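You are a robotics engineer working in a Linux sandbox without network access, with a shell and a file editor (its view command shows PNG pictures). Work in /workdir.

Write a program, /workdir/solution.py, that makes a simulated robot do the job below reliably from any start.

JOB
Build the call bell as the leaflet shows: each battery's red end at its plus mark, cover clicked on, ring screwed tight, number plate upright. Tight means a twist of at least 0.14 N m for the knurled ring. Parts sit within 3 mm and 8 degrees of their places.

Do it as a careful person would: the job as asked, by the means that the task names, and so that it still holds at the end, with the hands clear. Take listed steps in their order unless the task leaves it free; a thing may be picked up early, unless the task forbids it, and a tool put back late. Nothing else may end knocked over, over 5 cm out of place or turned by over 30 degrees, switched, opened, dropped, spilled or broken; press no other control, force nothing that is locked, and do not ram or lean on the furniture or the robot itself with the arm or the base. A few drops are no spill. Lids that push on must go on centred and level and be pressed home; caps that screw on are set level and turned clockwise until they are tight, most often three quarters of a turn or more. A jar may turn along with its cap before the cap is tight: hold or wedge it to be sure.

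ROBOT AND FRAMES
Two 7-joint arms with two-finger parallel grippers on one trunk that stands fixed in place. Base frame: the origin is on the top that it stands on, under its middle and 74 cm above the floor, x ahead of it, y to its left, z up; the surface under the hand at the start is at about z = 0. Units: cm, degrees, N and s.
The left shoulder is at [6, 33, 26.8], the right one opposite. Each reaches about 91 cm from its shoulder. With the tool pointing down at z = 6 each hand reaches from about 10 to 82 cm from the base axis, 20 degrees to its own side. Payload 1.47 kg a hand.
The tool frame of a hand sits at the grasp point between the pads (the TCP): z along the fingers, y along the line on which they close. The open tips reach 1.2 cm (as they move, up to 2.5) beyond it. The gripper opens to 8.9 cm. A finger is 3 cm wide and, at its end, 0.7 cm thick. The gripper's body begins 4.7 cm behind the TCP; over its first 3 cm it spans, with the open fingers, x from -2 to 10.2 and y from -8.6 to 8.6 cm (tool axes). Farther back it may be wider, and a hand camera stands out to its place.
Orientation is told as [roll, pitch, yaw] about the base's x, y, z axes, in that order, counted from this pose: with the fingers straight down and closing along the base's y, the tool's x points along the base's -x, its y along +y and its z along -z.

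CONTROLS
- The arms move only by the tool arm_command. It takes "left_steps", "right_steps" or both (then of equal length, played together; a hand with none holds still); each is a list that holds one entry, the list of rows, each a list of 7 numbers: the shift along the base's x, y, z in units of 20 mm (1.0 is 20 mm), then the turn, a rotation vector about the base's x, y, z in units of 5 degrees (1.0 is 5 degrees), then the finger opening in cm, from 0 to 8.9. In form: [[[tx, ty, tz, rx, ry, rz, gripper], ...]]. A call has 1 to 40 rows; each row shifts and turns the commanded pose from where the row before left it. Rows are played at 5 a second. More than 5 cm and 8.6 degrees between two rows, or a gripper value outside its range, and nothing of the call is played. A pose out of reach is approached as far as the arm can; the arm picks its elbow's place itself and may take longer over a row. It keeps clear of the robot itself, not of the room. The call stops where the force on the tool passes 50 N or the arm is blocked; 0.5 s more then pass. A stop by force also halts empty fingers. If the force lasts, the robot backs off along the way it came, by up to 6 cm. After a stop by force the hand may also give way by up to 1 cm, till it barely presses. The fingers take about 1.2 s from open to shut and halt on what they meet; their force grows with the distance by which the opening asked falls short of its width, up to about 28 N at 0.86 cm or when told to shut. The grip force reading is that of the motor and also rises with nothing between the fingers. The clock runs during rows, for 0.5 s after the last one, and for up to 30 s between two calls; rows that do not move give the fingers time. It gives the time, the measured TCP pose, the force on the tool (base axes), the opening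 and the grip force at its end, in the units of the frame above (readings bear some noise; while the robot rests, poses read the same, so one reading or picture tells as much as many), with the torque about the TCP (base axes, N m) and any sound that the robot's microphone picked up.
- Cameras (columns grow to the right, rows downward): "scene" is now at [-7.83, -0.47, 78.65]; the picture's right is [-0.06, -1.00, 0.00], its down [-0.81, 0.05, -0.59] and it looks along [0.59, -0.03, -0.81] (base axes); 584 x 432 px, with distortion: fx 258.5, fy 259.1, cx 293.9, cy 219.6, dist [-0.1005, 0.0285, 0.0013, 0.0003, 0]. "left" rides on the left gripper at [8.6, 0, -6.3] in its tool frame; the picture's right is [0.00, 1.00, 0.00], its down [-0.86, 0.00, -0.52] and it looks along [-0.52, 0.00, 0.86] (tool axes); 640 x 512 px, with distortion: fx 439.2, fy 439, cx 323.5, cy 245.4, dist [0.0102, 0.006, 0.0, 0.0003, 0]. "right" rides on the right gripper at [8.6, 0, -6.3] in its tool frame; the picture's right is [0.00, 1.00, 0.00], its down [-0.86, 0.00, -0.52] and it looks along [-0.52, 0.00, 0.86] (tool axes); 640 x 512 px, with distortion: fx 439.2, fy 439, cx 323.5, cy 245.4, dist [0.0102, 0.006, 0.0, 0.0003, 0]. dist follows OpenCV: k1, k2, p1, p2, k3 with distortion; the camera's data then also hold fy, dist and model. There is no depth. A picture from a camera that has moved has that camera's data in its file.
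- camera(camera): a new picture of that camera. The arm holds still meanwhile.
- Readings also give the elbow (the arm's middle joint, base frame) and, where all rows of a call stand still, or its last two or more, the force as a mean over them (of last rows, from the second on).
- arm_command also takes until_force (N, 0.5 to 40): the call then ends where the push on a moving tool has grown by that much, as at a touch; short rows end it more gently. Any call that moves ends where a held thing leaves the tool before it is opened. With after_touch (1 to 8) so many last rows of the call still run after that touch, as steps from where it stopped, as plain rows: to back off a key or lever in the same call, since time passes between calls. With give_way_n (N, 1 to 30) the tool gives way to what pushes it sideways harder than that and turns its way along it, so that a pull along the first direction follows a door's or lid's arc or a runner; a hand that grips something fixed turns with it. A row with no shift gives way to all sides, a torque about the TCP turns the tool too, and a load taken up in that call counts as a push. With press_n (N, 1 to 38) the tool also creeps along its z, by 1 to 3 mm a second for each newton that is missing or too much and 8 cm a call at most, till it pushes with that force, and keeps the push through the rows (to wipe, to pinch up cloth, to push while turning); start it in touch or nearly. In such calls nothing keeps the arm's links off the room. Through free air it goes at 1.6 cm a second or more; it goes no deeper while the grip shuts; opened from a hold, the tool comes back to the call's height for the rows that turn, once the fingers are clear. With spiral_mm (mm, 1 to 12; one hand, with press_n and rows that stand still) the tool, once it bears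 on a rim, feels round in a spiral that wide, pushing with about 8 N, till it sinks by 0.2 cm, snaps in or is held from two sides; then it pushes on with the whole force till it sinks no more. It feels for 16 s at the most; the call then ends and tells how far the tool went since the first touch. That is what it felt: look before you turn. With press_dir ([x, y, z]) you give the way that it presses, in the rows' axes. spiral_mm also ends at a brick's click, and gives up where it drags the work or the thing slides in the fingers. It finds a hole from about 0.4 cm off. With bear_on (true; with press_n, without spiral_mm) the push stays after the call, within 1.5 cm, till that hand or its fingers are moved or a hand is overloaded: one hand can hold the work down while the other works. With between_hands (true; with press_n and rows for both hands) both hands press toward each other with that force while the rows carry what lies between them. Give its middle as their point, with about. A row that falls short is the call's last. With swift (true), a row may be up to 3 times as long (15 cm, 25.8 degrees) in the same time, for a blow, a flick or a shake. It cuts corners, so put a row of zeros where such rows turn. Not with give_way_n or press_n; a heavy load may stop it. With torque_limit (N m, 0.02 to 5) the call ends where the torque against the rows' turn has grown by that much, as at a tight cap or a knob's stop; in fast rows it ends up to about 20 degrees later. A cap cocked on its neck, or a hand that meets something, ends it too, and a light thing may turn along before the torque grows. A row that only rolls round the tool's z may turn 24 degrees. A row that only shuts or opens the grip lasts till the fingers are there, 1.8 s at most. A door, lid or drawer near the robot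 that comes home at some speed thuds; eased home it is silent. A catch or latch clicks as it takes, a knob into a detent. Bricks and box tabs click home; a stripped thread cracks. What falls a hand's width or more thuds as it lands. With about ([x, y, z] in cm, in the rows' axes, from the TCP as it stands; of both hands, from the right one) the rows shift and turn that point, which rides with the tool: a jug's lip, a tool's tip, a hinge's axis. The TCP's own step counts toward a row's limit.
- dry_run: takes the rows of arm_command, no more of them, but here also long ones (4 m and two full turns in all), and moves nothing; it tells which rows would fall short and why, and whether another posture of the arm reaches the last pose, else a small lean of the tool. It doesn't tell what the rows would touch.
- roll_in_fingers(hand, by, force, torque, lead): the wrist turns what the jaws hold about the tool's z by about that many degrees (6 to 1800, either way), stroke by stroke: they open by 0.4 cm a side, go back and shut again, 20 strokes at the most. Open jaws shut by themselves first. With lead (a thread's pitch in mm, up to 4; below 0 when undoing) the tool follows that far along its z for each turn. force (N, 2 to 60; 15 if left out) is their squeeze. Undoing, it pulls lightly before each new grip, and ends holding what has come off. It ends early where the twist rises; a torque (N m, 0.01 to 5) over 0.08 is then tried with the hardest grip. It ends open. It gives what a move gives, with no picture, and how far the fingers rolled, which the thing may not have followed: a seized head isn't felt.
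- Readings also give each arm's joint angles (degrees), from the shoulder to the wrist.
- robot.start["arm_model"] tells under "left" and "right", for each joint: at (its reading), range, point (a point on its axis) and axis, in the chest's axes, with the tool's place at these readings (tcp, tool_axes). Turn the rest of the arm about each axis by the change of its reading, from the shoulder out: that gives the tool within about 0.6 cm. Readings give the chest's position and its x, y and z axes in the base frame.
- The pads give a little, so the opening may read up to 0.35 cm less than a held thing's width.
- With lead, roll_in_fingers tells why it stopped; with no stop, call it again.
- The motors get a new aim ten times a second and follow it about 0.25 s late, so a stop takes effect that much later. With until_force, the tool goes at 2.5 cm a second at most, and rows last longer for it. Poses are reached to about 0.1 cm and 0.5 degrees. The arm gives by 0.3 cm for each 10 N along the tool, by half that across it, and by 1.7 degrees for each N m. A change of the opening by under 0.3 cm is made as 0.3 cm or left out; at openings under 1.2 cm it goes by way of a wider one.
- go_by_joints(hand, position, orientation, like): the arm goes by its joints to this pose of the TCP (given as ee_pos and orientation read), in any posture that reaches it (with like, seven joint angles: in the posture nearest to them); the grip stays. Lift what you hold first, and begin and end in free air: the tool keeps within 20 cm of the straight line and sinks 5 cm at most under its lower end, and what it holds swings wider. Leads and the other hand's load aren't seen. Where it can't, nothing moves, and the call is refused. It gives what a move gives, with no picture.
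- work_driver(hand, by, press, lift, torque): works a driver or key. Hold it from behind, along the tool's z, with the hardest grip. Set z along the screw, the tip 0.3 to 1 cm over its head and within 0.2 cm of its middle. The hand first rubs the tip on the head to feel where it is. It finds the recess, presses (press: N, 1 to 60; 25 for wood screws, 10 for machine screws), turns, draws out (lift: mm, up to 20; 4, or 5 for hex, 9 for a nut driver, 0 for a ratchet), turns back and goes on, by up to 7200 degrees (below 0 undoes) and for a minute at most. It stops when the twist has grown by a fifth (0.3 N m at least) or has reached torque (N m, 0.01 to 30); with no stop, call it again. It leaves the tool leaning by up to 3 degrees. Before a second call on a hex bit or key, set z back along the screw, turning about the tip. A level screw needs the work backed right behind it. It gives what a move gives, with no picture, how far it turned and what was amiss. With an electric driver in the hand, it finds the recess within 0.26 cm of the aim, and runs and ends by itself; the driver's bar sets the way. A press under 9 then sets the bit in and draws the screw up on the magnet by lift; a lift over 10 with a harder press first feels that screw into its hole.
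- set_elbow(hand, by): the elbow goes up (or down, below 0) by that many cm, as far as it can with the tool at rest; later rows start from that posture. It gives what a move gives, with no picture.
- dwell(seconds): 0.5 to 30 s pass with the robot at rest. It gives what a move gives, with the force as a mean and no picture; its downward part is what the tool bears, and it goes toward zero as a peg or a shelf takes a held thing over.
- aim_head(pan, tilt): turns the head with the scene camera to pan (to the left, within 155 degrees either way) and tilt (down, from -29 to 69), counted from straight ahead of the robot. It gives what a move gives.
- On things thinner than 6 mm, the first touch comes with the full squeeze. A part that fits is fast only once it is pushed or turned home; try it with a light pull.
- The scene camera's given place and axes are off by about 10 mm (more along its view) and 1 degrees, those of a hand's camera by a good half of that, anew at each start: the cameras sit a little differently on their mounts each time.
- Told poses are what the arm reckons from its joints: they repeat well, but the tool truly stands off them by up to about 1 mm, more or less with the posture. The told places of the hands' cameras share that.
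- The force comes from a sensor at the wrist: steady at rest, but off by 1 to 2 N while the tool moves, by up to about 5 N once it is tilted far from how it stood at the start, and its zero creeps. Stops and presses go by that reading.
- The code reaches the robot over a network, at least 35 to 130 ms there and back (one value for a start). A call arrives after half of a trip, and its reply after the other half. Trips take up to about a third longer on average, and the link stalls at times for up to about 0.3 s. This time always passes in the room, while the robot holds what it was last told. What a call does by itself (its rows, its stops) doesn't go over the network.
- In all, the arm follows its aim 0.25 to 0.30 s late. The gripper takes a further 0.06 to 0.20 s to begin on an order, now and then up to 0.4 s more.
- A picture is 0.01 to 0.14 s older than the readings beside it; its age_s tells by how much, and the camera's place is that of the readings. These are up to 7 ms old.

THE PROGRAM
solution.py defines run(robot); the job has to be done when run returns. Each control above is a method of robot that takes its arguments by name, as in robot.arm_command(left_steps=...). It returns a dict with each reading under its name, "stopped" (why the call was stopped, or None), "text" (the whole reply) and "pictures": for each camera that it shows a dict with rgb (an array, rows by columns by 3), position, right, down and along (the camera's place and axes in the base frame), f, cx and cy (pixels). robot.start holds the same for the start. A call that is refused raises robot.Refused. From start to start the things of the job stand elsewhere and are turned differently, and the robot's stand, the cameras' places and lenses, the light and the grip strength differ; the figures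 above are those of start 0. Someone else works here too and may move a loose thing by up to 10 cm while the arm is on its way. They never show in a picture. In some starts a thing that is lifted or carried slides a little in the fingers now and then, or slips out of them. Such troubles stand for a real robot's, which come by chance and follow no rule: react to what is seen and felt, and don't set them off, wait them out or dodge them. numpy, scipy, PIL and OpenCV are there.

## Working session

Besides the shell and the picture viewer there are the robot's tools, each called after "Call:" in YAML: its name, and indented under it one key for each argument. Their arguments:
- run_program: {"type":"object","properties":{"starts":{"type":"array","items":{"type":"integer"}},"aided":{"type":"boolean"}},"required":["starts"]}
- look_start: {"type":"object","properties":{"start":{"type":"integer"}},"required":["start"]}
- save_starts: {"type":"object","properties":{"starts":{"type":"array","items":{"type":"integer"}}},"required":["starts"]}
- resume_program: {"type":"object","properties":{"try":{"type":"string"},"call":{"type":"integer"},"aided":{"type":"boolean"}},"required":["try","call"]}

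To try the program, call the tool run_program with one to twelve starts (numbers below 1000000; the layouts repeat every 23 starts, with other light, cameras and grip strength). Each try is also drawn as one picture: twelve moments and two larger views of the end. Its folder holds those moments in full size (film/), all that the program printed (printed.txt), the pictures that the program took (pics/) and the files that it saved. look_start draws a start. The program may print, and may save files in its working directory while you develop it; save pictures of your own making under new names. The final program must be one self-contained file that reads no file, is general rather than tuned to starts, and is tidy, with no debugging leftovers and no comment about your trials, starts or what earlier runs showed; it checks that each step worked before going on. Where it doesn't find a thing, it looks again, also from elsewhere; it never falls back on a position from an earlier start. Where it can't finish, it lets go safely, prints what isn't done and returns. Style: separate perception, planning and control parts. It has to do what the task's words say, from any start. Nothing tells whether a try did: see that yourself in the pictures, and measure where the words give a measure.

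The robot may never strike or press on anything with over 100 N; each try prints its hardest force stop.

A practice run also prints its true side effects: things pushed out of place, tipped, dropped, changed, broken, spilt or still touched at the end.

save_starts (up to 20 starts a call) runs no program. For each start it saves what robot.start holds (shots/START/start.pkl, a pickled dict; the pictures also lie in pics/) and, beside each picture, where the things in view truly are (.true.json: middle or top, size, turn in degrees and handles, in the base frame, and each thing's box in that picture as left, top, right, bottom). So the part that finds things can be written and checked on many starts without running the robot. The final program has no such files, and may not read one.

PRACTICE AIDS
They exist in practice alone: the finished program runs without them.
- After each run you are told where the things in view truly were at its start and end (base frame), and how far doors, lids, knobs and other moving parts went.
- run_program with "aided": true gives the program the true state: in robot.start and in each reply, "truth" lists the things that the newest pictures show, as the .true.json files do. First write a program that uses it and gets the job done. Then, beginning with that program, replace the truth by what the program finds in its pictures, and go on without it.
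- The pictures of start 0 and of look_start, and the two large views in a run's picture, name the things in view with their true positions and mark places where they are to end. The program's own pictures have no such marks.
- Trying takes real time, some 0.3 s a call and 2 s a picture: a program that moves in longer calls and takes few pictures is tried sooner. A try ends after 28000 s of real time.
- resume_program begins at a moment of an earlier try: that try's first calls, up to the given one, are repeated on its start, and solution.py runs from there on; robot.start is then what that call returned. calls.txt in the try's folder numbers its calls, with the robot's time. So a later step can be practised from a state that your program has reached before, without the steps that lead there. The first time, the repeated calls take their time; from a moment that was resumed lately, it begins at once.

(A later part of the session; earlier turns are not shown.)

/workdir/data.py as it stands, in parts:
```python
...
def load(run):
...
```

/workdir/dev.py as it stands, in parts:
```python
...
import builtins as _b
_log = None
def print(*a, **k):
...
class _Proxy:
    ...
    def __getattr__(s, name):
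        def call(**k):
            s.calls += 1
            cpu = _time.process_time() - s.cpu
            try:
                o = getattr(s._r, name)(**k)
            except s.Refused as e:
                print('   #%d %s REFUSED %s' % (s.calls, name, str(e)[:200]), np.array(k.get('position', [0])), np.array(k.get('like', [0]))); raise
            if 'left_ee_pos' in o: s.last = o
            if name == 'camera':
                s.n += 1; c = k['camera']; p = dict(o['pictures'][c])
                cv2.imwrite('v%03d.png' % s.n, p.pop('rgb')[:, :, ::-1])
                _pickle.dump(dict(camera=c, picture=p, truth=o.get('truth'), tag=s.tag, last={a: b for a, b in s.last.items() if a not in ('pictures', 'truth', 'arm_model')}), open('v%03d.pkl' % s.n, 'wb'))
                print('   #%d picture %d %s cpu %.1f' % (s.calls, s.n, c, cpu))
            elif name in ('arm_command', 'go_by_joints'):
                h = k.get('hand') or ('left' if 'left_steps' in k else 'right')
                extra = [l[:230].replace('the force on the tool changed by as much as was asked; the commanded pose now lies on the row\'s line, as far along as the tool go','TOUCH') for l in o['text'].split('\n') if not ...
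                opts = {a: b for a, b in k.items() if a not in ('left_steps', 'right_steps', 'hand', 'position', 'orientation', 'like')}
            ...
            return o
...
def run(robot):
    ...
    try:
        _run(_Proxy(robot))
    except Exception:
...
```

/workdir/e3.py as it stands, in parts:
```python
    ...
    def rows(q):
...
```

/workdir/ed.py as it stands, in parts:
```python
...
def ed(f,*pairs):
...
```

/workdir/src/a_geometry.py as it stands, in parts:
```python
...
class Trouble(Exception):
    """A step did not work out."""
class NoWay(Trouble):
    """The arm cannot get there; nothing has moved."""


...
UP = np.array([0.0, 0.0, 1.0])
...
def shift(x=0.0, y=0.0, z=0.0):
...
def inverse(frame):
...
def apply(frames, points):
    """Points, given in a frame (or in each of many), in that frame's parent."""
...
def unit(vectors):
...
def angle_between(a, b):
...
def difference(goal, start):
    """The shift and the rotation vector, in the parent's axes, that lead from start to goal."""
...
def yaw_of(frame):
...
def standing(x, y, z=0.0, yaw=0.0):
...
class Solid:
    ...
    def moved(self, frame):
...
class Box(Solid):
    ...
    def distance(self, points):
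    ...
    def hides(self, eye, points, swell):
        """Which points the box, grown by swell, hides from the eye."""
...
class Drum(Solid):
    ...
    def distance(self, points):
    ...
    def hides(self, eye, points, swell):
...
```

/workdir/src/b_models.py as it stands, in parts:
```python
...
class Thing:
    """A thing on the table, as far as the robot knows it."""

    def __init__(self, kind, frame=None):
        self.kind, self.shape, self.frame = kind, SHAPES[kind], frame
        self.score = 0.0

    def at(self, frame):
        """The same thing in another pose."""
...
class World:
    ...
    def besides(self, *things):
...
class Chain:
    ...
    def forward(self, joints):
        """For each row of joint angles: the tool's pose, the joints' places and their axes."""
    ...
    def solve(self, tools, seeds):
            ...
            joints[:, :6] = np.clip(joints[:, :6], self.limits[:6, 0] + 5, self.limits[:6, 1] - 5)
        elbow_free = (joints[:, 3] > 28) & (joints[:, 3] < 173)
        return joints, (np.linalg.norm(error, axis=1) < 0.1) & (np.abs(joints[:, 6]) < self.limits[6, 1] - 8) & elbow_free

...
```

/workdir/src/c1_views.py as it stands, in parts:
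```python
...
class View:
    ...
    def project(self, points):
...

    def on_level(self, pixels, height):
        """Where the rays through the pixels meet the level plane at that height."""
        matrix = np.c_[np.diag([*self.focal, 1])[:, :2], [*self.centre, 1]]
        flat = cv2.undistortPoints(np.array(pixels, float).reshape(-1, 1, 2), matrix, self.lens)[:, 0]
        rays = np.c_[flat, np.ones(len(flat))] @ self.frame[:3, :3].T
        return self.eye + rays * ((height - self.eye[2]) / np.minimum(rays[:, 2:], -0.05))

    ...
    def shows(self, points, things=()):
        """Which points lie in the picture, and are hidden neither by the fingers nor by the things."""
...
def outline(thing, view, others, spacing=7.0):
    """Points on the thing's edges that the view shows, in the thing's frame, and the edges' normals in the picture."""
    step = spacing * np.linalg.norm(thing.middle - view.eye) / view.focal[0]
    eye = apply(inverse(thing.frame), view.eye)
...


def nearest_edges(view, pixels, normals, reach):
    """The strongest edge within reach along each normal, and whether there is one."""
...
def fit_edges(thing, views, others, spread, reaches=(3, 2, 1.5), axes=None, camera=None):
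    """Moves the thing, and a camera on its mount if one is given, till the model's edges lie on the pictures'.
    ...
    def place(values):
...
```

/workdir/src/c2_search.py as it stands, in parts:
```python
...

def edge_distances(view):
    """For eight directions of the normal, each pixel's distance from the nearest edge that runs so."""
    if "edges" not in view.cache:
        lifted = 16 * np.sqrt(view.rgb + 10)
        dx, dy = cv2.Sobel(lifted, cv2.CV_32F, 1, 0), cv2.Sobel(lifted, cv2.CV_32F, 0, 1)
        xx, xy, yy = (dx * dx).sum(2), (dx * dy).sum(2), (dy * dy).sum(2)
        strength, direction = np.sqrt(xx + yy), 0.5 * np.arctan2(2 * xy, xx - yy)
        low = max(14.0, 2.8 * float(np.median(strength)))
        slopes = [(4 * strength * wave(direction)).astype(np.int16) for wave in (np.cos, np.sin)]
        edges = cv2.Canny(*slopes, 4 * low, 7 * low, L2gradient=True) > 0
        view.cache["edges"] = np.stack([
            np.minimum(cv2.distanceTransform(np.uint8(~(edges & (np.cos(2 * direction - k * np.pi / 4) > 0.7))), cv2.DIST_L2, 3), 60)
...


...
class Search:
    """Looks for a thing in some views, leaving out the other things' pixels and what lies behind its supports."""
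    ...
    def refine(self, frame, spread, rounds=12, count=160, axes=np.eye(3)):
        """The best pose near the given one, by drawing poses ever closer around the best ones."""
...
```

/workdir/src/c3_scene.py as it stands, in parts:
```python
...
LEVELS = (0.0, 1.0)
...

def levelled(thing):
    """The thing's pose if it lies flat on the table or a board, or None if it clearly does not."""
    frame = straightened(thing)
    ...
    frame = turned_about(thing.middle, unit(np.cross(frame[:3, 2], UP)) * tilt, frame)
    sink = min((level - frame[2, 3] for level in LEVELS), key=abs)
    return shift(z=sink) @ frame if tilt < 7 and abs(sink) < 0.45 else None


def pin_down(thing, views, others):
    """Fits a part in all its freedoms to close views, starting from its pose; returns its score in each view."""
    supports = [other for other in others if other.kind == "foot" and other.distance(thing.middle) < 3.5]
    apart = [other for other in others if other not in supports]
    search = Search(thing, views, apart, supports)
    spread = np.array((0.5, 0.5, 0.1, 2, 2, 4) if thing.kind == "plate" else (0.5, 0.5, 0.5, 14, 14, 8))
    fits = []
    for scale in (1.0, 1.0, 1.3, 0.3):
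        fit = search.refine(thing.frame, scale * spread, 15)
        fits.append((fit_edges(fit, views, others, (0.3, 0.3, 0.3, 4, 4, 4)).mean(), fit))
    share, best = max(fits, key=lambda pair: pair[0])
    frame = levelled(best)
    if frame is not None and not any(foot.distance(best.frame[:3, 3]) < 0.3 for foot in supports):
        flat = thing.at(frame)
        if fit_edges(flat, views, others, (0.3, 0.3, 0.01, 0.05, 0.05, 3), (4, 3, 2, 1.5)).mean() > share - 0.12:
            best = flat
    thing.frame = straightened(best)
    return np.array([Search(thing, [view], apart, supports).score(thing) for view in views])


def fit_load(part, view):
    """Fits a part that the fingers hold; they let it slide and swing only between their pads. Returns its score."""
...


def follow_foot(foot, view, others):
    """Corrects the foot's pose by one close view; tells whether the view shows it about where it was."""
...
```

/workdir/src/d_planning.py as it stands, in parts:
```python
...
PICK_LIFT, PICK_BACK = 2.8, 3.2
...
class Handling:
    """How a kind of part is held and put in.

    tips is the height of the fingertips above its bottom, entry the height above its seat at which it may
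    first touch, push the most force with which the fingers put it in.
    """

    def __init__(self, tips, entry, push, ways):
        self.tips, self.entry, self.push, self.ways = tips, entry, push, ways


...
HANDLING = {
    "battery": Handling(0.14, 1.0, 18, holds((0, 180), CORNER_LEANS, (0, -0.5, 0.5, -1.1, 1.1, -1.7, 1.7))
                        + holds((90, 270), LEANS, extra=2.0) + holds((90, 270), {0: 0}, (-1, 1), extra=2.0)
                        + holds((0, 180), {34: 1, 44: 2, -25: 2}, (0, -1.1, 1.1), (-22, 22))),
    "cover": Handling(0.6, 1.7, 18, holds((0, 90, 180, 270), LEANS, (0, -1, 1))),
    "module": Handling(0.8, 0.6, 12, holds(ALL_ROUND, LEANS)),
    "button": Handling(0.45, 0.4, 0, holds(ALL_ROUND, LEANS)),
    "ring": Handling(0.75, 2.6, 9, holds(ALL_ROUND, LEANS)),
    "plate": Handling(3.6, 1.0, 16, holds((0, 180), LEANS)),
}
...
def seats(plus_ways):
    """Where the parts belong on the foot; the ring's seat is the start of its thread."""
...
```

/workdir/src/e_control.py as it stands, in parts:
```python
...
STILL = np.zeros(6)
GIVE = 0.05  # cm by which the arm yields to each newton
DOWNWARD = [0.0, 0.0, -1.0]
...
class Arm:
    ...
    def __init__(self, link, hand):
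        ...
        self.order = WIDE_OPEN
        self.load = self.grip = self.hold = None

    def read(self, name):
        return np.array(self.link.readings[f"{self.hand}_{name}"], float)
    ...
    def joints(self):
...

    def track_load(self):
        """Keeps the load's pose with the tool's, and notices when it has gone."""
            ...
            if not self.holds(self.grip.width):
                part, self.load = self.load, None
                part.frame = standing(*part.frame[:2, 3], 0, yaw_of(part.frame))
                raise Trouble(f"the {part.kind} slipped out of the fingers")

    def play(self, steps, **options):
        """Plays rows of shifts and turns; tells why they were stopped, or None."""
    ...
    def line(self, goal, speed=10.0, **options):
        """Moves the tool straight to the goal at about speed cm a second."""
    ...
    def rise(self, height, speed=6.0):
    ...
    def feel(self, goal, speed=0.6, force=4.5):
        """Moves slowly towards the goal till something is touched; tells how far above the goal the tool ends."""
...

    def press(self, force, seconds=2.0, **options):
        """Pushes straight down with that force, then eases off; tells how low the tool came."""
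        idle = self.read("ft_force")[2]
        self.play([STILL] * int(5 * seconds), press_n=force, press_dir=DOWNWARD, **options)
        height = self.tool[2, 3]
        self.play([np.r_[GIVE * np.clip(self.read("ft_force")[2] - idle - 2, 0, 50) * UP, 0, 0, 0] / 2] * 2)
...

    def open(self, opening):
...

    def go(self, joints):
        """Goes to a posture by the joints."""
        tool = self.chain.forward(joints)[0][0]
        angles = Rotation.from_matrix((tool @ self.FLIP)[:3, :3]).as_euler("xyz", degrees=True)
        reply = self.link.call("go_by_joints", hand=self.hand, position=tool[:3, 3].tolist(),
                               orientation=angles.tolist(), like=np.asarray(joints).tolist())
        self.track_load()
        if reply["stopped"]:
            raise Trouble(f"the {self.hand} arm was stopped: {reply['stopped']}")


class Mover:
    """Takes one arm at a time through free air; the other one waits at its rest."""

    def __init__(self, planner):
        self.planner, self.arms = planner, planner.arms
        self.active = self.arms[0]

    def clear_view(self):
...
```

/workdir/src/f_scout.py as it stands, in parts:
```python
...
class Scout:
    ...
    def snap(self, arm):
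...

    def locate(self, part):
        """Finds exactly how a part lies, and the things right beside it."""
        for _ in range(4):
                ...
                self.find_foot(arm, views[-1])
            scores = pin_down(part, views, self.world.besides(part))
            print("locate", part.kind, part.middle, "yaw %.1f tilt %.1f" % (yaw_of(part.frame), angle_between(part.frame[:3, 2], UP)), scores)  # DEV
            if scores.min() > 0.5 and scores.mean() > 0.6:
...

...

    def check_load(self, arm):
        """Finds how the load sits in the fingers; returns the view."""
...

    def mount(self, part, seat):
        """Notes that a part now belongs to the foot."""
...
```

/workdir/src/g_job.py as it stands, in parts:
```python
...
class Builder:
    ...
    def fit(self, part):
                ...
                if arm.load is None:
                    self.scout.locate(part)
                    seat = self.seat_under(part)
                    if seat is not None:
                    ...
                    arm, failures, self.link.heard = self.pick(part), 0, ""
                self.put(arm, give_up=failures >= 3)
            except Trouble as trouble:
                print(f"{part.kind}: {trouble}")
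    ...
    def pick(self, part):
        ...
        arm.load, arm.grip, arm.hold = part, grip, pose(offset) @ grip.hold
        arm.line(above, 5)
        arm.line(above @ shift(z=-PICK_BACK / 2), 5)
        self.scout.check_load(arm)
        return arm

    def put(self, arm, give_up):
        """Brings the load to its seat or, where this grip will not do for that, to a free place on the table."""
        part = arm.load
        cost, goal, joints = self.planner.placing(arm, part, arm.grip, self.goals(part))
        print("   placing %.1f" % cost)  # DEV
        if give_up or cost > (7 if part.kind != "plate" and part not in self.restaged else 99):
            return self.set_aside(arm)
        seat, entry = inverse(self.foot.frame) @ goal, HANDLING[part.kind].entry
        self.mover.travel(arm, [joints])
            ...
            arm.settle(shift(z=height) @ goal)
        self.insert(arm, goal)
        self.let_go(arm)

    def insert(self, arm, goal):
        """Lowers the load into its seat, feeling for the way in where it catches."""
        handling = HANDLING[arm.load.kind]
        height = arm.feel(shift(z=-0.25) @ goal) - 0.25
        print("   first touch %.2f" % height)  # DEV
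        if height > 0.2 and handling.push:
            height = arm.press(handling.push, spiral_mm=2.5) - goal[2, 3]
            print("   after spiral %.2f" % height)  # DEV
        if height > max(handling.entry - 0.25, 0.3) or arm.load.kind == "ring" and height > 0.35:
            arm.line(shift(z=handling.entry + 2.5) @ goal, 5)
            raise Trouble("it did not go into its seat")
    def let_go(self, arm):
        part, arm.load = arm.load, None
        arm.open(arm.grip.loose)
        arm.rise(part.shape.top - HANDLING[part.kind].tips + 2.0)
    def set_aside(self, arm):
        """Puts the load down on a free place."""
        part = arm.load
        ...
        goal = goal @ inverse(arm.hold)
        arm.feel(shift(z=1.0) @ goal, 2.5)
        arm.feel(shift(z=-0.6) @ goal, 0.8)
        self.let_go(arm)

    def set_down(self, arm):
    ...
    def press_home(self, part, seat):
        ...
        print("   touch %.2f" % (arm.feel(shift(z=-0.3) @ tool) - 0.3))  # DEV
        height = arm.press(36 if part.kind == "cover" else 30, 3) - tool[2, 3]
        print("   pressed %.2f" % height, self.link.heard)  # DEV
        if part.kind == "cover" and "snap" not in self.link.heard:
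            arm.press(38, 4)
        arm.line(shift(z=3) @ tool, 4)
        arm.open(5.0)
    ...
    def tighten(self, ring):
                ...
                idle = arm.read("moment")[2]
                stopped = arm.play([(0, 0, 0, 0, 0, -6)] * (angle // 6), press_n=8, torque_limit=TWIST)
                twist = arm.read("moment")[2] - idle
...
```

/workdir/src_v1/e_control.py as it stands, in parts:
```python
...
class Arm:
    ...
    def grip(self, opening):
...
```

```bash
cd /workdir && python - <<'E'
from ed import ed
ed('b_models.py',
'''        elbow_free = (joints[:, 3] > 28) & (joints[:, 3] < 173)
''','''        elbow_free = (joints[:, 1] > -64) & (joints[:, 3] > 28) & (joints[:, 3] < 173)
''',
'''    """A thing on the table, as far as the robot knows it."""
''','''    """A thing on the table, as far as the robot knows it; while it is held, the imprint stands for its outline."""
''',
'''        self.score = 0.0

''','''        self.score, self.imprint = 0.0, None

''')
ed('c1_views.py',
'''    def on_level(self, pixels, height):
        """Where the rays through the pixels meet the level plane at that height."""
        matrix = np.c_[np.diag([*self.focal, 1])[:, :2], [*self.centre, 1]]
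        flat = cv2.undistortPoints(np.array(pixels, float).reshape(-1, 1, 2), matrix, self.lens)[:, 0]
        rays = np.c_[flat, np.ones(len(flat))] @ self.frame[:3, :3].T
''','''    def rays(self, pixels):
        matrix = np.c_[np.diag([*self.focal, 1])[:, :2], [*self.centre, 1]]
        flat = cv2.undistortPoints(np.array(pixels, float).reshape(-1, 1, 2), matrix, self.lens)[:, 0]
        return unit(np.c_[flat, np.ones(len(flat))] @ self.frame[:3, :3].T)

    def on_level(self, pixels, height):
        """Where the rays through the pixels meet the level plane at that height."""
        rays = self.rays(pixels)
''',
'''    step = spacing * np.linalg''','''    if thing.imprint is not None:
        shown = view.shows(apply(thing.frame, thing.imprint[0]), others)
        return thing.imprint[0][shown], thing.imprint[1][shown]
    step = spacing * np.linalg''')
ed('c2_search.py',
'''def edge_distances(view):
    """For eight directions of the normal, each pixel's distance from the nearest edge that runs so."""
    if "edges" not in view.cache:
        lifted = 16 * np.sqrt(view.rgb + 10)
        dx, dy = cv2.Sobel(lifted, cv2.CV_32F, 1, 0), cv2.Sobel(lifted, cv2.CV_32F, 0, 1)
        xx, xy, yy = (dx * dx).sum(2), (dx * dy).sum(2), (dy * dy).sum(2)
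        strength, direction = np.sqrt(xx + yy), 0.5 * np.arctan2(2 * xy, xx - yy)
        low = max(14.0, 2.8 * float(np.median(strength)))
        slopes = [(4 * strength * wave(direction)).astype(np.int16) for wave in (np.cos, np.sin)]
        edges = cv2.Canny(*slopes, 4 * low, 7 * low, L2gradient=True) > 0
''','''def edge_pixels(view):
    """Which pixels lie on an edge, and for each pixel the direction of the normal."""
    lifted = 16 * np.sqrt(view.rgb + 10)
    dx, dy = cv2.Sobel(lifted, cv2.CV_32F, 1, 0), cv2.Sobel(lifted, cv2.CV_32F, 0, 1)
    xx, xy, yy = (dx * dx).sum(2), (dx * dy).sum(2), (dy * dy).sum(2)
    strength, direction = np.sqrt(xx + yy), 0.5 * np.arctan2(2 * xy, xx - yy)
    low = max(14.0, 2.8 * float(np.median(strength)))
    slopes = [(4 * strength * wave(direction)).astype(np.int16) for wave in (np.cos, np.sin)]
    return cv2.Canny(*slopes, 4 * low, 7 * low, L2gradient=True) > 0, direction


def edge_distances(view):
    """For eight directions of the normal, each pixel's distance from the nearest edge that runs so."""
    if "edges" not in view.cache:
        edges, direction = edge_pixels(view)
''')
s=open('src/c3_scene.py').read()
a=s.index('def fit_load'); b=s.index('def follow_foot')
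s=s[:a]+'''def take_imprint(part, view, others):
    """Fits a part on which the fingers have just closed, and notes every edge that it shows between them."""
    axes, part.imprint = view.tool[:3, :3], None
    level = np.c_[unit(np.cross(axes[:, 1], UP)), axes[:, 1], UP]
    share = fit_edges(part, [view], others, (0.12, 0.05, 0.004, 0.1, 0.4, 0.3), (6, 4, 2, 1.5), level)[0]
    edges, direction = edge_pixels(view)
    pixels, normals = np.argwhere(edges)[:, ::-1], np.c_[np.cos(direction[edges]), np.sin(direction[edges])]
    inside = part.hides(view.eye, view.eye + 30 * view.rays(pixels), 0.06)
    points, turned = outline(part, view, (), 2.0)
    covered = ~view.shows(apply(part.frame, points), others)
    points, turned = points[covered], turned[covered]
    if inside.any():
        pixels, normals = pixels[inside][::1 + inside.sum() // 500], normals[inside][::1 + inside.sum() // 500]
        pixels, found = nearest_edges(view, pixels, normals, 1.5)
        track = view.eye + np.arange(4, 18, 0.05)[:, None] * view.rays(pixels)[:, None]
        spots = track[np.arange(len(track)), np.maximum(part.distance(track), 0).argmin(1)]
        found &= view.shows(spots, others)
        points, turned = np.r_[points, apply(inverse(part.frame), spots[found])], np.r_[turned, normals[found]]
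    part.imprint = points, turned
    print("   imprint", part.kind, "%.2f" % share, len(points), (np.abs(turned[:, 1]) > 0.5).sum())  # DEV


def imprint_match(part, view):
    """The share of the imprint's crosswise edges, which any slide between the pads would move, that the view shows."""
    points, normals = outline(part, view, ())
    crosswise = np.abs(normals[:, 1]) > 0.5
    if not crosswise.any():
        return 0.0
    pixels = view.project(apply(part.frame, points[crosswise]))
    edges, found = nearest_edges(view, pixels, normals[crosswise], 2)
    return float((found & (np.linalg.norm(edges - pixels, axis=1) < 1.2)).mean())


def fit_load(part, view):
    """Follows a part that may have slid or swung between the pads; tells whether it is made out, and whether it has."""
    axes, steady = view.tool[:3, :3], imprint_match(part, view)
    fits = [(steady + 0.15, part)]
    for scale in (0.2, 0.5, 1.0, 1.5) if steady < 0.7 else ():
        slid = Search(part, [view], ()).refine(part.frame, scale * np.array((0.5, 0.02, 0.5, 0.3, 10, 0.3)), 15, axes=axes)
        fit_edges(slid, [view], (), (0.2, 0.03, 0.2, 0.2, 3, 0.2), axes=axes)
        offset, spin = difference(slid.frame, part.frame)
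        fits.append((imprint_match(slid, view) - 0.08 * np.linalg.norm(offset) - 0.005 * np.linalg.norm(spin), slid))
    match, best = max(fits, key=lambda pair: pair[0])
    change = np.r_[difference(inverse(view.tool) @ best.frame, inverse(view.tool) @ part.frame)]  # DEV
    print("   load", part.kind, np.array([f[0] for f in fits]), "change", change, "score %.2f" % match)  # DEV
    if match > 0.4:
        part.frame = best.frame
    return match > 0.4, best is not part


'''+s[b:]
open('src/c3_scene.py','w').write(s)
s=open('src/f_scout.py').read()
a=s.index('    def check_load'); b=s.index('    def mount')
s=s[:a]+'''    def note_load(self, arm):
        """Notes how a part sits in the fingers that have just closed on it."""
        view = self.snap(arm)
        arm.load.frame = view.tool @ arm.hold
        take_imprint(arm.load, view, self.world.besides(arm.load))
        arm.hold, arm.slid = inverse(view.tool) @ arm.load.frame, False

    def check_load(self, arm):
        """Finds how the load sits in the fingers by now; returns the view."""
        view = self.snap(arm)
        arm.load.frame = view.tool @ arm.hold
        seen, slid = fit_load(arm.load, view)
        arm.hold, arm.slid = inverse(view.tool) @ arm.load.frame, arm.slid or slid or not seen
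        if not seen or slid and arm.load.kind == "plate":
            raise Trouble(f"the {arm.load.kind} has slid in the fingers")
        return view

'''+s[b:]
open('src/f_scout.py','w').write(s)
ed('e_control.py',
'''        self.load = self.grip = self.hold = None
''','''        self.load = self.grip = self.hold = None
        self.slid = False
''',
'''                part, self.load = self.load, None
                part.frame''','''                part = self.unload()
                part.frame''',
'''    def track_load(self):''','''    def unload(self):
        """Gives up the load, and returns it."""
        part, self.load = self.load, None
        part.imprint = None
        return part

    def track_load(self):''',
'''    def press(self, force, seconds=2.0, **options):
        """Pushes straight down with that force, then eases off; tells how low the tool came."""
        idle = self.read("ft_force")[2]
        self.play([STILL] * int(5 * seconds), press_n=force, press_dir=DOWNWARD, **options)
''','''    def press(self, force):
        """Pushes down ever harder, up to that force."""
        self.line(shift(z=-1.5 * GIVE * force - 1.0) @ self.tool, 0.8, until_force=force)

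    def wiggle_in(self, force):
        """Feels round for the way in, pushes down with that force and eases off; tells how low the tool came."""
        idle = self.read("ft_force")[2]
        self.play([STILL] * 10, press_n=force, press_dir=DOWNWARD, spiral_mm=2.5)
''',
'''    def go(self, joints):
        """Goes to a posture by the joints."""
        tool = self.chain.forward(joints)[0][0]
        angles = Rotation.from_matrix((tool @ self.FLIP)[:3, :3]).as_euler("xyz", degrees=True)
        reply = self.link.call("go_by_joints", hand=self.hand, position=tool[:3, 3].tolist(),
                               orientation=angles.tolist(), like=np.asarray(joints).tolist())
        self.track_load()
        if reply["stopped"]:
            raise Trouble(f"the {self.hand} arm was stopped: {reply['stopped']}")
''','''    def go(self, joints):
        """Goes to a posture by the joints or, where that is refused, along the same way by rows."""
        tool = self.chain.forward(joints)[0][0]
        angles = Rotation.from_matrix((tool @ self.FLIP)[:3, :3]).as_euler("xyz", degrees=True)
        try:
            stopped = self.link.call("go_by_joints", hand=self.hand, position=tool[:3, 3].tolist(),
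                                     orientation=angles.tolist(), like=np.asarray(joints).tolist())["stopped"]
            self.track_load()
        except NoWay:
            way = self.chain.forward(np.linspace(self.joints, joints, int(np.abs(joints - self.joints).sum() / 7) + 9))[0]
            steps = np.array([np.r_[difference(b, a)] for a, b in zip(way, way[1:])])
            steps = np.repeat(steps / 2, 2, axis=0) if np.linalg.norm(steps[:, :3], axis=1).max() > 4.5 else steps
            stopped = self.play([*steps, STILL])
        if stopped:
            raise Trouble(f"the {self.hand} arm was stopped: {stopped}")
        if np.linalg.norm(self.tool[:3, 3] - tool[:3, 3]) > 1.5:
            raise NoWay(f"the {self.hand} arm fell short")
''')
ed('a_geometry.py','The arm cannot get there; nothing has moved.','The arm cannot get there.')
ed('g_job.py',
'''        arm.line(above, 5)
        arm.line(above @ shift(z=-PICK_BACK / 2), 5)
        self.scout.check_load(arm)
''','''        self.scout.note_load(arm)
        arm.line(above, 5)
''',
'''                self.put(arm, give_up=failures >= 3)
''','''                if failures >= (1 if arm.slid else 3) or not self.put(arm):
                    self.set_aside(arm)
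                    failures = 0
''',
'''    def put(self, arm, give_up):
        """Brings the load to its seat or, where this grip will not do for that, to a free place on the table."""
''','''    def put(self, arm):
        """Brings the load to its seat; tells whether its grip would do for that."""
''',
'''        if give_up or cost > (7 if part.kind != "plate" and part not in self.restaged else 99):
            return self.set_aside(arm)
''','''        if cost > (7 if part.kind != "plate" and part not in self.restaged else 99):
            return False
''',
'''        self.insert(arm, goal)
        self.let_go(arm)
''','''        self.insert(arm, goal)
        self.let_go(arm)
        return True
''',
'''        height = arm.feel(shift(z=-0.25) @ goal) - 0.25
''','''        height = arm.feel(shift(z=-1.0) @ goal) - 1.0
''',
'arm.press(handling.push, spiral_mm=2.5)','arm.wiggle_in(handling.push)',
'''        if height > max(handling.entry - 0.25, 0.3) or arm.load.kind == "ring" and height > 0.35:
''','''        if not -0.45 < height < handling.enough:
''',
'''        part, arm.load = arm.load, None
        arm.open(arm.grip.loose)''','''        part = arm.unload()
        arm.open(arm.grip.loose)''',
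'''        """Puts the load down on a free place."""''','''        """Puts the load down on a free place; the plate, which would fall over, is only stood there to square it."""''',
'''        arm.feel(shift(z=1.0) @ goal, 2.5)
        arm.feel(shift(z=-0.6) @ goal, 0.8)
        self.let_go(arm)
''','''        if arm.feel(shift(z=1.5) @ goal, 2.5) < 0.2:
            arm.feel(shift(z=-1.5) @ goal, 0.8)
        if part.kind != "plate":
            return self.let_go(arm)
        arm.press(14)
        arm.hold = inverse(arm.tool) @ standing(*part.frame[:2, 3], 0, yaw_of(part.frame))
        self.scout.note_load(arm, 0.8)
        arm.rise(3.0)
''',
'''        height = arm.press(36 if part.kind == "cover" else 30, 3) - tool[2, 3]
        print("   pressed %.2f" % height, self.link.heard)  # DEV
        if part.kind == "cover" and "snap" not in self.link.heard:
            arm.press(38, 4)
''','''        arm.press(30)
        if part.kind == "cover" and "snap" not in self.link.heard:
            arm.press(40)
        print("   pressed %.2f" % (arm.tool[2, 3] - tool[2, 3]), self.link.heard)  # DEV
''',
'press_n=8, torque','press_n=9, torque',
)
ed('f_scout.py','''    def note_load(self, arm):
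        """Notes how a part sits in the fingers that have just closed on it."""''','''    def note_load(self, arm, doubt=0.12):
        """Notes how a part sits in the fingers while it rests on its support."""''',
'self.world.besides(arm.load))\n        arm.hold','self.world.besides(arm.load), doubt)\n        arm.hold')
ed('c3_scene.py','def take_imprint(part, view, others):\n    """Fits a part on which the fingers have just closed, and notes every edge that it shows between them."""','def take_imprint(part, view, others, doubt):\n    """Fits a held part whose place along the pads is in doubt, and notes every edge that it shows between them."""',
'''    share = fit_edges(part, [view], others, (0.12, 0.05, 0.004, 0.1, 0.4, 0.3), (6, 4, 2, 1.5), level)[0]
''','''    if doubt > 0.3:
        part.frame = Search(part, [view], ()).refine(part.frame, (doubt, 0.02, 0.02, 0, 0.3, 0), 15, axes=level).frame
    share = fit_edges(part, [view], others, (0.12, 0.05, 0.004, 0.1, 0.4, 0.3), (6, 4, 2, 1.5), level)[0]
''',
'''def pin_down(thing, views, others):
    """Fits a part in all its freedoms to close views, starting from its pose; returns its score in each view."""
''','''def pin_down(thing, views, others, seats=()):
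    """Fits a part in all its freedoms to close views, starting from its pose; returns its score in each view.

    A pose that is level, on the table, a board or one of the seats, is preferred if it fits about as well.
    """
''',
'''    spread = np.array((0.5, 0.5, 0.1, 2, 2, 4) if thing.kind == "plate" else (0.5, 0.5, 0.5, 14, 14, 8))
    fits = []
    for scale in (1.0, 1.0, 1.3, 0.3):
        fit = search.refine(thing.frame, scale * spread, 15)
''','''    spread = np.array((0.5, 0.3, 0.4, 3, 8, 4) if thing.kind == "plate" else (0.5, 0.5, 0.5, 14, 14, 8))
    fits = []
    for scale in (1.0, 1.0, 1.3, 0.3):
        fit = search.refine(thing.frame, scale * spread, 15, axes=thing.frame[:3, :3])
''',
'''    frame = levelled(best)
    if frame is not None and not any(foot.distance(best.frame[:3, 3]) < 0.3 for foot in supports):
        flat = thing.at(frame)
        if fit_edges(flat, views, others, (0.3, 0.3, 0.01, 0.05, 0.05, 3), (4, 3, 2, 1.5)).mean() > share - 0.12:
            best = flat
''','''    levels = [seat[2, 3] for seat in seats if np.linalg.norm((seat - best.frame)[:2, 3]) < 0.5]
    if not any(foot.distance(best.frame[:3, 3]) < 0.3 for foot in supports):
        levels += LEVELS
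    frame = levelled(best, levels)
    if frame is not None:
        flat = thing.at(frame)
        flat_share = fit_edges(flat, views, others, (0.3, 0.3, 0.04, 0.05, 0.05, 3), (4, 3, 2, 1.5)).mean()
        print("   level %.2f %.2f tilt %.1f" % (flat_share, share, angle_between(best.frame[:3, 2], UP)))  # DEV
        if flat_share > share - 0.12:
            best = flat
''',
'''def levelled(thing):
    """The thing's pose if it lies flat on the table or a board, or None if it clearly does not."""''','''def levelled(thing, levels):
    """The thing's pose if it lies flat at one of the levels, or None if it clearly does not."""''',
'''for level in LEVELS), key=abs)
    return shift(z=sink) @ frame if tilt < 7 and''','''for level in levels), key=abs, default=np.inf)
    return shift(z=sink) @ frame if tilt < (15 if thing.shape.soft else 7) and''')
ed('f_scout.py','''    def locate(self, part):
        """Finds exactly how a part lies, and the things right beside it."""''','''    def locate(self, part, seats):
        """Finds exactly how a part lies, which may be in one of these seats on the foot, and the things beside it."""''',
'self.world.besides(part))\n            print("locate"','self.world.besides(part), [self.foot.frame @ seat for seat in seats])\n            print("locate"')
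ed('g_job.py','                    self.scout.locate(part)','                    self.scout.locate(part, self.seats[part.kind])','        self.scout.locate(part)\n','        self.scout.locate(part, [])\n')
ed('d_planning.py',
'''    first touch, push the most force with which the fingers put it in.
    """

    def __init__(self, tips, entry, push, ways):
        self.tips, self.entry, self.push, self.ways = tips, entry, push, ways
''','''    first touch, enough the one at which it may be let go, push the most force with which the fingers put it in.
    """

    def __init__(self, tips, entry, enough, push, ways):
        self.tips, self.entry, self.enough, self.push, self.ways = tips, entry, enough, push, ways
''',
'Handling(0.14, 1.0, 18','Handling(0.14, 1.0, 0.75, 18','Handling(0.6, 1.7, 18','Handling(0.6, 1.7, 0.9, 18','Handling(0.8, 0.6, 12','Handling(0.8, 0.6, 0.35, 12',
'Handling(0.45, 0.4, 0','Handling(0.45, 0.4, 0.3, 0','Handling(0.75, 2.6, 9','Handling(0.75, 2.6, 0.35, 9','Handling(3.6, 1.0, 16','Handling(3.6, 1.0, 0.35, 16')
E
cat >> dev.py <<'E'
_fit_load, _imprint = fit_load, take_imprint
_loads = []
def _note(tag, part, view, before):
    _loads.append(dict(tag=tag, kind=part.kind, n=_P[0].n, before=before, after=part.frame, error=view.camera.error, imprint=part.imprint)); _pickle.dump(_loads, open('loads.pkl', 'wb'))
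def fit_load(part, view):
    before = part.frame; r = _fit_load(part, view); _note('fit', part, view, before); _truth(part); return r
def take_imprint(part, view, *a):
    before = part.frame; _imprint(part, view, *a); _note('imprint', part, view, before); _truth(part)
_NAMES = {'bell battery': 'battery', 'battery cover': 'cover', 'radio module': 'module', 'bell button': 'button', 'knurled ring': 'ring', 'table number plate': 'plate'}
def _truth(part):
    c = [np.array(t['centre']) - part.middle for t in _P[0].truth or [] if _NAMES.get(t['name']) == part.kind]
    if c: print('      true-est', min(c, key=np.linalg.norm))
E
sed -i "s/s.n += 1; c = k\['camera'\]/s.truth = o.get('truth'); s.n += 1; c = k['camera']/; s/_run(_Proxy(robot))/_P.append(_Proxy(robot)); _run(_P[0])/; s/^_log = None/_log = None; _P = []/" dev.py; ./build.sh; grep -n "def fit(" -A22 src/g_job.py
```

```text
30:    def fit(self, part):
31-        """Brings a part to its seat and makes it fast there, over again where that fails; returns the seat."""
32-        failures = 0
33-        for _ in range(12):
34-            arm = self.mover.active
35-            try:
36-                if arm.load is None:
37-                    self.scout.locate(part, self.seats[part.kind])
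38-                    seat = self.seat_under(part)
39-                    if seat is not None:
40-                        return self.fasten(part, seat)
41-                    arm, failures, self.link.heard = self.pick(part), 0, ""
42-                if failures >= (1 if arm.slid else 3) or not self.put(arm):
43-                    self.set_aside(arm)
44-                    failures = 0
45-            except Trouble as trouble:
46-                print(f"{part.kind}: {trouble}")
47-                failures += 1
48-        raise Trouble(f"the {part.kind} could not be fitted")
49-
50-    def goals(self, part):
51-        return [goal for seat in self.seats[part.kind] for goal in alike(part, self.foot.frame @ seat)]
52-
```

Call:
run_program:
  starts: [0,1,2,8,14,5,9,11,16]
  aided: true

```text
start 0: the program ran to its end; ended at 776 s after 465 calls; force stops 0; side effects: none; picture: runs/021_start0/film.png
truly, at the start (base frame, cm): call bell foot middle [55.2, 5.6, 1.4], turned 95.0 degrees; bell battery middle [38.1, 6.1, 1.7], turned -65.0 degrees; bell battery middle [29.3, 11.2, 1.7], turned 174.0 degrees; radio module middle [69.4, 4.3, 2.1], turned -167.0 degrees; bell button middle [65.6, 11.3, 1.8], turned 20.0 degrees; table number plate middle [73.5, -0.6, 4.0], turned -178.0 degrees; battery cover middle [33.6, -0.7, 2.1], turned -89.0 degrees; knurled ring middle [82.7, 3.6, 1.9], turned 12.0 degrees; call bell leaflet middle [54.4, -17.6, 13.3], turned 176.0 degrees; battery board middle [31.3, 5.9, 0.9], turned 174.0 degrees; bell parts board middle [73.3, 6.9, 1.0], turned -178.0 degrees
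truly, at the end (base frame, cm): call bell foot middle [55.0, 5.7, 1.4], turned 95.0 degrees; bell button middle [56.6, 2.1, 3.8], turned 8.0 degrees; table number plate middle [51.1, 5.4, 4.4], turned 95.0 degrees; battery cover middle [55.9, 9.5, 2.5], turned -85.0 degrees; knurled ring middle [56.5, 2.1, 2.6], turned -77.0 degrees
The call bell is built.

start 1: the program ran to its end; ended at 654 s after 390 calls; force stops 0; side effects: none; picture: runs/021_start1/film.png
truly, at the start (base frame, cm): call bell foot middle [53.4, 13.1, 1.4], turned -102.0 degrees; bell battery middle [40.9, 15.9, 1.7], turned -98.0 degrees; bell battery middle [22.0, 8.9, 0.7], turned 8.0 degrees; radio module middle [72.5, 22.4, 1.7], turned -56.0 degrees; bell button middle [71.2, 13.1, 1.8], turned -62.0 degrees; table number plate middle [76.8, 4.9, 4.0], turned -173.0 degrees; battery cover middle [37.7, 4.1, 2.1], turned 46.0 degrees; knurled ring middle [78.4, 11.3, 2.1], turned -81.0 degrees; call bell leaflet middle [55.0, -16.9, 13.3], turned -177.0 degrees; battery board middle [34.1, 8.1, 0.9], turned -180.0 degrees
truly, at the end (base frame, cm): call bell foot middle [53.2, 13.5, 1.4], turned -101.0 degrees; bell button middle [52.7, 17.4, 3.8], turned -53.0 degrees; table number plate middle [57.1, 12.9, 4.4], turned -100.0 degrees; battery cover middle [51.4, 10.1, 2.5], turned 79.0 degrees; knurled ring middle [52.7, 17.4, 2.6], turned -128.0 degrees
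The call bell is built.

start 2: the program ran to its end; ended at 749 s after 407 calls; force stops 0; side effects: none; picture: runs/021_start2/film.png
truly, at the start (base frame, cm): call bell foot middle [19.9, 3.1, 1.4], turned -128.0 degrees; bell battery middle [13.6, -8.9, 0.7], turned 132.0 degrees; bell battery middle [17.3, -29.0, 0.7], turned 85.0 degrees; radio module middle [17.0, 22.0, 1.8], turned 7.0 degrees; bell button middle [35.3, 14.5, 1.6], turned -131.0 degrees; table number plate middle [35.0, 23.6, 4.0], turned -95.0 degrees; battery cover middle [27.0, -20.9, 2.1], turned 38.0 degrees; knurled ring middle [25.3, 29.9, 2.1], turned 39.0 degrees; call bell leaflet middle [52.4, 7.5, 13.3], turned -100.0 degrees; bell parts board middle [27.5, 24.3, 1.0], turned -95.0 degrees; battery board middle [26.4, -15.8, 0.9], turned -96.0 degrees
truly, at the end (base frame, cm): call bell foot middle [19.9, 3.1, 1.4], turned -128.0 degrees; bell button middle [21.2, 6.8, 3.8], turned -140.0 degrees; table number plate middle [23.0, 0.7, 4.4], turned -128.0 degrees; battery cover middle [16.7, 0.9, 2.5], turned 52.0 degrees; knurled ring middle [21.2, 6.8, 2.6], turned 54.0 degrees
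The call bell is built.

start 8: the program ran to its end; ended at 560 s after 320 calls; force stops 0; side effects: none; picture: runs/021_start8/film.png
truly, at the start (base frame, cm): call bell foot middle [50.7, 6.4, 1.4], turned 30.0 degrees; bell battery middle [37.2, 22.9, 0.7], turned -86.0 degrees; bell battery middle [25.8, 15.9, 1.7], turned -118.0 degrees; radio module middle [71.3, 18.7, 2.1], turned 91.0 degrees; bell button middle [78.2, 14.0, 1.8], turned -66.0 degrees; table number plate middle [71.0, 2.4, 4.0], turned 177.0 degrees; battery cover middle [33.4, 3.9, 2.1], turned -76.0 degrees; knurled ring middle [71.3, 8.9, 2.1], turned 177.0 degrees; call bell leaflet middle [51.3, -13.8, 13.3], turned 179.0 degrees; battery board middle [31.7, 11.1, 0.9], turned 179.0 degrees; bell parts board middle [71.3, 9.9, 1.0], turned 177.0 degrees
truly, at the end (base frame, cm): call bell foot middle [50.7, 6.4, 1.4], turned 30.0 degrees; bell button middle [48.0, 3.5, 3.8], turned -103.0 degrees; table number plate middle [48.7, 9.8, 4.4], turned 29.0 degrees; battery cover middle [54.5, 7.2, 2.5], turned -150.0 degrees; knurled ring middle [48.0, 3.5, 2.6], turned -154.0 degrees
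The call bell is built.

start 14: the program ran to its end; ended at 843 s after 509 calls; force stops 0; side effects: none; picture: runs/021_start14/film.png
truly, at the start (base frame, cm): call bell foot middle [26.4, 24.9, 1.4], turned 65.0 degrees; bell battery middle [6.7, 20.1, 1.7], turned -137.0 degrees; bell battery middle [2.0, 13.2, 1.7], turned -4.0 degrees; radio module middle [30.6, 40.7, 2.1], turned 177.0 degrees; bell button middle [40.9, 50.3, 1.8], turned -60.0 degrees; table number plate middle [45.8, 32.4, 4.0], turned -141.0 degrees; battery cover middle [14.6, 9.7, 2.1], turned 16.0 degrees; knurled ring middle [41.7, 37.4, 2.1], turned -141.0 degrees; call bell leaflet middle [41.9, 4.9, 13.3], turned -137.0 degrees; bell parts board middle [41.0, 38.2, 1.0], turned -141.0 degrees; red uniform t-shirt middle [68.4, 46.4, 4.0], its own corners (two of the hem, then the upper outer ends) [[61.0, 55.7, 0.6], [69.9, 46.4, 0.2], [53.4, 46.8, 0.9], [68.0, 57.1, 0.1]], the middle of its top edge [73.6, 35.8, 0.5], 13% lying open
truly, at the end (base frame, cm): call bell foot middle [21.7, 27.2, 1.4], turned 64.0 degrees; bell button middle [21.1, 23.4, 3.8], turned -46.0 degrees; table number plate middle [45.8, 32.4, 4.0], turned -141.0 degrees; battery cover middle [24.4, 30.0, 2.5], turned 64.0 degrees; knurled ring middle [21.1, 23.3, 2.7], turned -81.0 degrees
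Not done: ring, plate (the ring could not be fitted)

start 5: the program ran to its end; ended at 836 s after 492 calls; force stops 0; side effects: none; picture: runs/021_start5/film.png
truly, at the start (base frame, cm): call bell foot middle [20.5, -2.7, 1.4], turned 128.0 degrees; bell battery middle [12.5, -23.0, 0.7], turned -149.0 degrees; bell battery middle [16.4, -34.3, 0.7], turned -98.0 degrees; radio module middle [20.9, 17.1, 2.1], turned 23.0 degrees; bell button middle [32.9, 26.4, 1.8], turned 108.0 degrees; table number plate middle [35.5, 17.9, 4.0], turned -92.0 degrees; battery cover middle [30.9, -24.2, 2.1], turned 20.0 degrees; knurled ring middle [29.0, 18.1, 2.1], turned -92.0 degrees; call bell leaflet middle [52.3, -0.2, 13.3], turned -81.0 degrees; bell parts board middle [28.0, 18.1, 1.0], turned -92.0 degrees; battery board middle [26.7, -20.4, 0.9], turned -92.0 degrees; red uniform t-shirt middle [39.7, 44.1, 4.0], its own corners (two of the hem, then the upper outer ends) [[27.8, 44.6, 0.6], [40.7, 45.3, 0.2], [29.6, 33.1, 0.9], [31.3, 50.9, 0.1]], the middle of its top edge [51.1, 41.2, 0.5], 13% lying open
truly, at the end (base frame, cm): call bell foot middle [19.1, -2.1, 1.4], turned 134.0 degrees; bell button middle [22.6, -3.9, 3.8], turned 53.0 degrees; table number plate middle [16.3, -4.8, 4.4], turned 134.0 degrees; battery cover middle [17.4, 1.4, 2.5], turned -46.0 degrees; knurled ring middle [22.5, -3.9, 2.6], turned -145.0 degrees
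The call bell is built.

start 9: the program ran to its end; ended at 106 s after 42 calls; force stops 0; side effects: none; picture: runs/021_start9/film.png
truly, at the start (base frame, cm): call bell foot middle [46.3, 12.6, 1.4], turned -173.0 degrees; bell battery middle [28.2, 14.1, 1.7], turned 100.0 degrees; bell battery middle [20.0, 15.0, 1.7], turned -87.0 degrees; radio module middle [57.3, 25.9, 2.1], turned -54.0 degrees; bell button middle [63.5, 15.4, 1.8], turned -31.0 degrees; table number plate middle [66.3, 10.0, 4.0], turned -177.0 degrees; battery cover middle [25.1, 3.8, 2.1], turned -117.0 degrees; knurled ring middle [75.0, 14.6, 2.0], turned 90.0 degrees; call bell leaflet middle [45.6, -10.8, 13.3], turned -171.0 degrees; battery board middle [23.5, 12.9, 0.9], turned 180.0 degrees; bell parts board middle [65.9, 17.5, 1.0], turned -177.0 degrees
truly, at the end (base frame, cm): call bell foot middle [46.3, 12.6, 1.4], turned -173.0 degrees; bell battery middle [28.2, 14.1, 1.7], turned 100.0 degrees; bell battery middle [20.0, 15.0, 1.7], turned -87.0 degrees; radio module middle [57.3, 25.9, 2.1], turned -54.0 degrees; bell button middle [63.5, 15.4, 1.8], turned -31.0 degrees; table number plate middle [66.3, 10.0, 4.0], turned -177.0 degrees; battery cover middle [25.1, 3.8, 2.1], turned -117.0 degrees; knurled ring middle [75.0, 14.6, 2.0], turned 90.0 degrees; battery board middle [23.5, 12.9, 0.9], turned 179.0 degrees; call bell leaflet middle [45.6, -10.8, 13.3], turned -171.0 degrees
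Not done: battery, battery, cover, module, button, ring, plate (the battery could not be fitted)

start 11: the program ran to its end; ended at 265 s after 158 calls; force stops 0; side effects: none; picture: runs/021_start11/film.png
truly, at the start (base frame, cm): call bell foot middle [48.4, 12.6, 1.4], turned -61.0 degrees; bell battery middle [30.1, 22.7, 0.7], turned -101.0 degrees; bell battery middle [22.0, 14.1, 1.7], turned -50.0 degrees; radio module middle [61.6, 10.8, 2.1], turned 12.0 degrees; bell button middle [71.8, 20.1, 1.5], turned -30.0 degrees; table number plate middle [67.9, 2.4, 4.0], turned 179.0 degrees; battery cover middle [28.2, 1.1, 2.1], turned 83.0 degrees; knurled ring middle [68.1, 8.9, 2.1], turned 179.0 degrees; call bell leaflet middle [54.7, -15.8, 13.3], turned -176.0 degrees; battery board middle [28.6, 10.4, 0.9], turned -178.0 degrees; bell parts board middle [68.1, 9.9, 1.0], turned 179.0 degrees
truly, at the end (base frame, cm): call bell foot middle [48.4, 12.5, 1.4], turned -62.0 degrees; bell battery middle [30.1, 22.8, 0.7], turned -101.0 degrees; bell battery middle [48.4, 9.9, 2.4], turned -62.0 degrees; radio module middle [61.6, 10.8, 2.1], turned 12.0 degrees; bell button middle [71.8, 20.1, 1.5], turned -30.0 degrees; table number plate middle [67.9, 2.4, 4.0], turned 179.0 degrees; battery cover middle [28.1, 0.5, 2.0], turned 85.0 degrees; knurled ring middle [68.1, 8.9, 2.1], turned 179.0 degrees
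Not done: battery, cover, module, button, ring, plate (the battery could not be fitted)

start 16: the program ran to its end; ended at 435 s after 252 calls; force stops 0; side effects: none; picture: runs/021_start16/film.png
truly, at the start (base frame, cm): call bell foot middle [46.9, 10.0, 1.4], turned -24.0 degrees; bell battery middle [27.5, 19.8, 1.7], turned -76.0 degrees; bell battery middle [19.2, 20.5, 0.7], turned -75.0 degrees; radio module middle [72.5, 21.1, 2.1], turned -20.0 degrees; bell button middle [75.5, 14.2, 1.4], turned 73.0 degrees; table number plate middle [66.6, 7.5, 4.0], turned -177.0 degrees; battery cover middle [20.9, 5.4, 2.1], turned 1.0 degrees; knurled ring middle [63.8, 13.0, 2.1], turned 103.0 degrees; call bell leaflet middle [46.2, -12.4, 13.3], turned 180.0 degrees; battery board middle [23.1, 10.7, 0.9], turned -168.0 degrees; bell parts board middle [66.1, 15.0, 1.0], turned -177.0 degrees
truly, at the end (base frame, cm): call bell foot middle [46.9, 10.0, 1.4], turned -24.0 degrees; bell battery middle [48.6, 7.9, 2.4], turned -24.0 degrees; bell battery middle [19.2, 20.5, 0.7], turned -75.0 degrees; radio module middle [72.5, 21.1, 2.1], turned -20.0 degrees; bell button middle [75.5, 14.2, 1.4], turned 73.0 degrees; table number plate middle [66.6, 7.5, 4.0], turned -177.0 degrees; battery cover middle [20.9, 5.4, 2.1], turned 1.0 degrees; knurled ring middle [63.8, 13.0, 2.1], turned 103.0 degrees
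Not done: battery, cover, module, button, ring, plate (the battery could not be fitted)
```

```bash
cd /workdir && python tr.py 021 | cut -c1-900
```

```text
021_start0 465 calls: 233/p61 ring: the ring has slid in the fingers | 246/p64 ring: the ring is no longer where it was | 261/p69 ring: the ring has slid in the fingers* | 399/p99 stroke 210 840 twist -0.20 | 414/p104 plate: the plate has slid in the fingers
021_start1 390 calls: 39/p14 stopped (left hand): the held thing left the tool; the commanded pose is now the measured one'] | 39/p14 battery: the battery slipped out of the fingers | 52/p18 stopped (left hand): the held thing left the tool; the commanded pose is now the measured one'] | 52/p18 battery: the battery slipped out of the fingers | 356/p95 stroke 210 840 twist -0.25
021_start11 158 calls: 38/p14 stopped (left hand): the held thing left the tool; the commanded pose is now the measured one'] | 38/p14 battery: the battery slipped out of the fingers | 46/p18 battery: there is no way to get hold of it**** | 113/p40 stopped in row 4 (left hand): the held thing left the tool; the commanded pose is now the measured one'] | 113/p40 battery: the battery slipped out of the fingers | 117/p42 battery: there is no way to get hold of it********** | 157/p62 Not done: battery, cover, module, button, ring, plate (the battery could not be 
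021_start14 509 calls: 40/p14 battery: there is no clear way for the left arm** | 42/p14 REFUSED* | 103/p26 right hand out of reach, approached as far as the arm can: row 13 (row 13: the arm would meet the other arm; s | 113/p30 REFUSED | 114/p30 right hand out of reach, approached as far as the arm can: row 3 (row 3: the arm would meet the other arm; sho | 115/p30 REFUSED | 116/p30 right hand out of reach, approached as far as the arm can: row 1 (row 1: the arm would meet the other arm; sho | 117/p30 REFUSED | 118/p30 right hand out of reach, approached as far as the arm can: row 1 (row 1: the arm would meet the other arm; sho | 119/p30 REFUSED | 120/p30 right hand out of reach, approached as far as the arm can: row 1 (row 1: the arm would meet the other arm; sho | 121/p30 REFUSED** | 127/p30 right hand out of reach, approached as far as the arm can: row 1 (row 1: the arm would meet the
021_start16 252 calls: 85/p27 REFUSED | 86/p27 right hand out of reach, approached as far as the arm can: row 37 (row 37: the arm would meet the other arm; s | 87/p27 REFUSED | 88/p27 right hand out of reach, approached as far as the arm can: row 6 (row 6: the arm would meet the other arm; sho | 91/p28 right hand out of reach, approached as far as the arm can: row 1 (row 1: the arm would meet the other arm; sho** | 94/p28 the right forearm leant on something, up to 33 N', 'stopped in row 1 (right hand): the arm was blocked (forear | 95/p28 right hand out of reach, approached as far as the arm can: row 2 (row 2: the arm would meet the other arm; sho | 95/p28 battery: the fingers met something on the way down | 99/p29 REFUSED | 100/p29 right hand out of reach, approached as far as the arm can: row 5 (row 5: the arm would meet the other arm; sho | 101/p29 REFUSED | 102/p29 right hand out of
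021_start2 407 calls: 89/p28 REFUSED | 90/p28 left hand out of reach, approached as far as the arm can: row 17 (row 17: the arm would meet the other arm; sh | 202/p54 REFUSED** | 251/p64 button: it did not go into its seat** | 310/p79 ring: the fingers did not close on it | 375/p93 stroke 210 840 twist -0.23
021_start5 492 calls: 31/p11 REFUSED | 32/p11 left hand out of reach, approached as far as the arm can: row 17 (row 17: the arm would meet the other arm; sh | 33/p11 left hand out of reach, approached as far as the arm can: row 1 (row 1: the arm would meet the other arm; shor | 34/p11 REFUSED | 35/p11 left hand out of reach, approached as far as the arm can: row 1 (row 1: the arm would meet the other arm; shor | 36/p11 REFUSED | 37/p11 left hand out of reach, approached as far as the arm can: row 1 (row 1: the arm would meet the other arm; shor | 38/p11 REFUSED | 39/p11 left hand out of reach, approached as far as the arm can: row 1 (row 1: the arm would meet the other arm; shor | 40/p11 REFUSED | 41/p11 left hand out of reach, approached as far as the arm can: row 1 (row 1: the arm would meet the other arm; shor | 42/p11 REFUSED | 43/p11 battery: there is no clear way for the left arm |
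021_start8 320 calls: 273/p69 stroke 165 825 twist -0.23 | 295/p75 plate: the plate has slid in the fingers
021_start9 42 calls: 39/p14 battery: there is no clear way for the left arm*********** | 39/p14 Not done: battery, battery, cover, module, button, ring, plate (the battery coul
```

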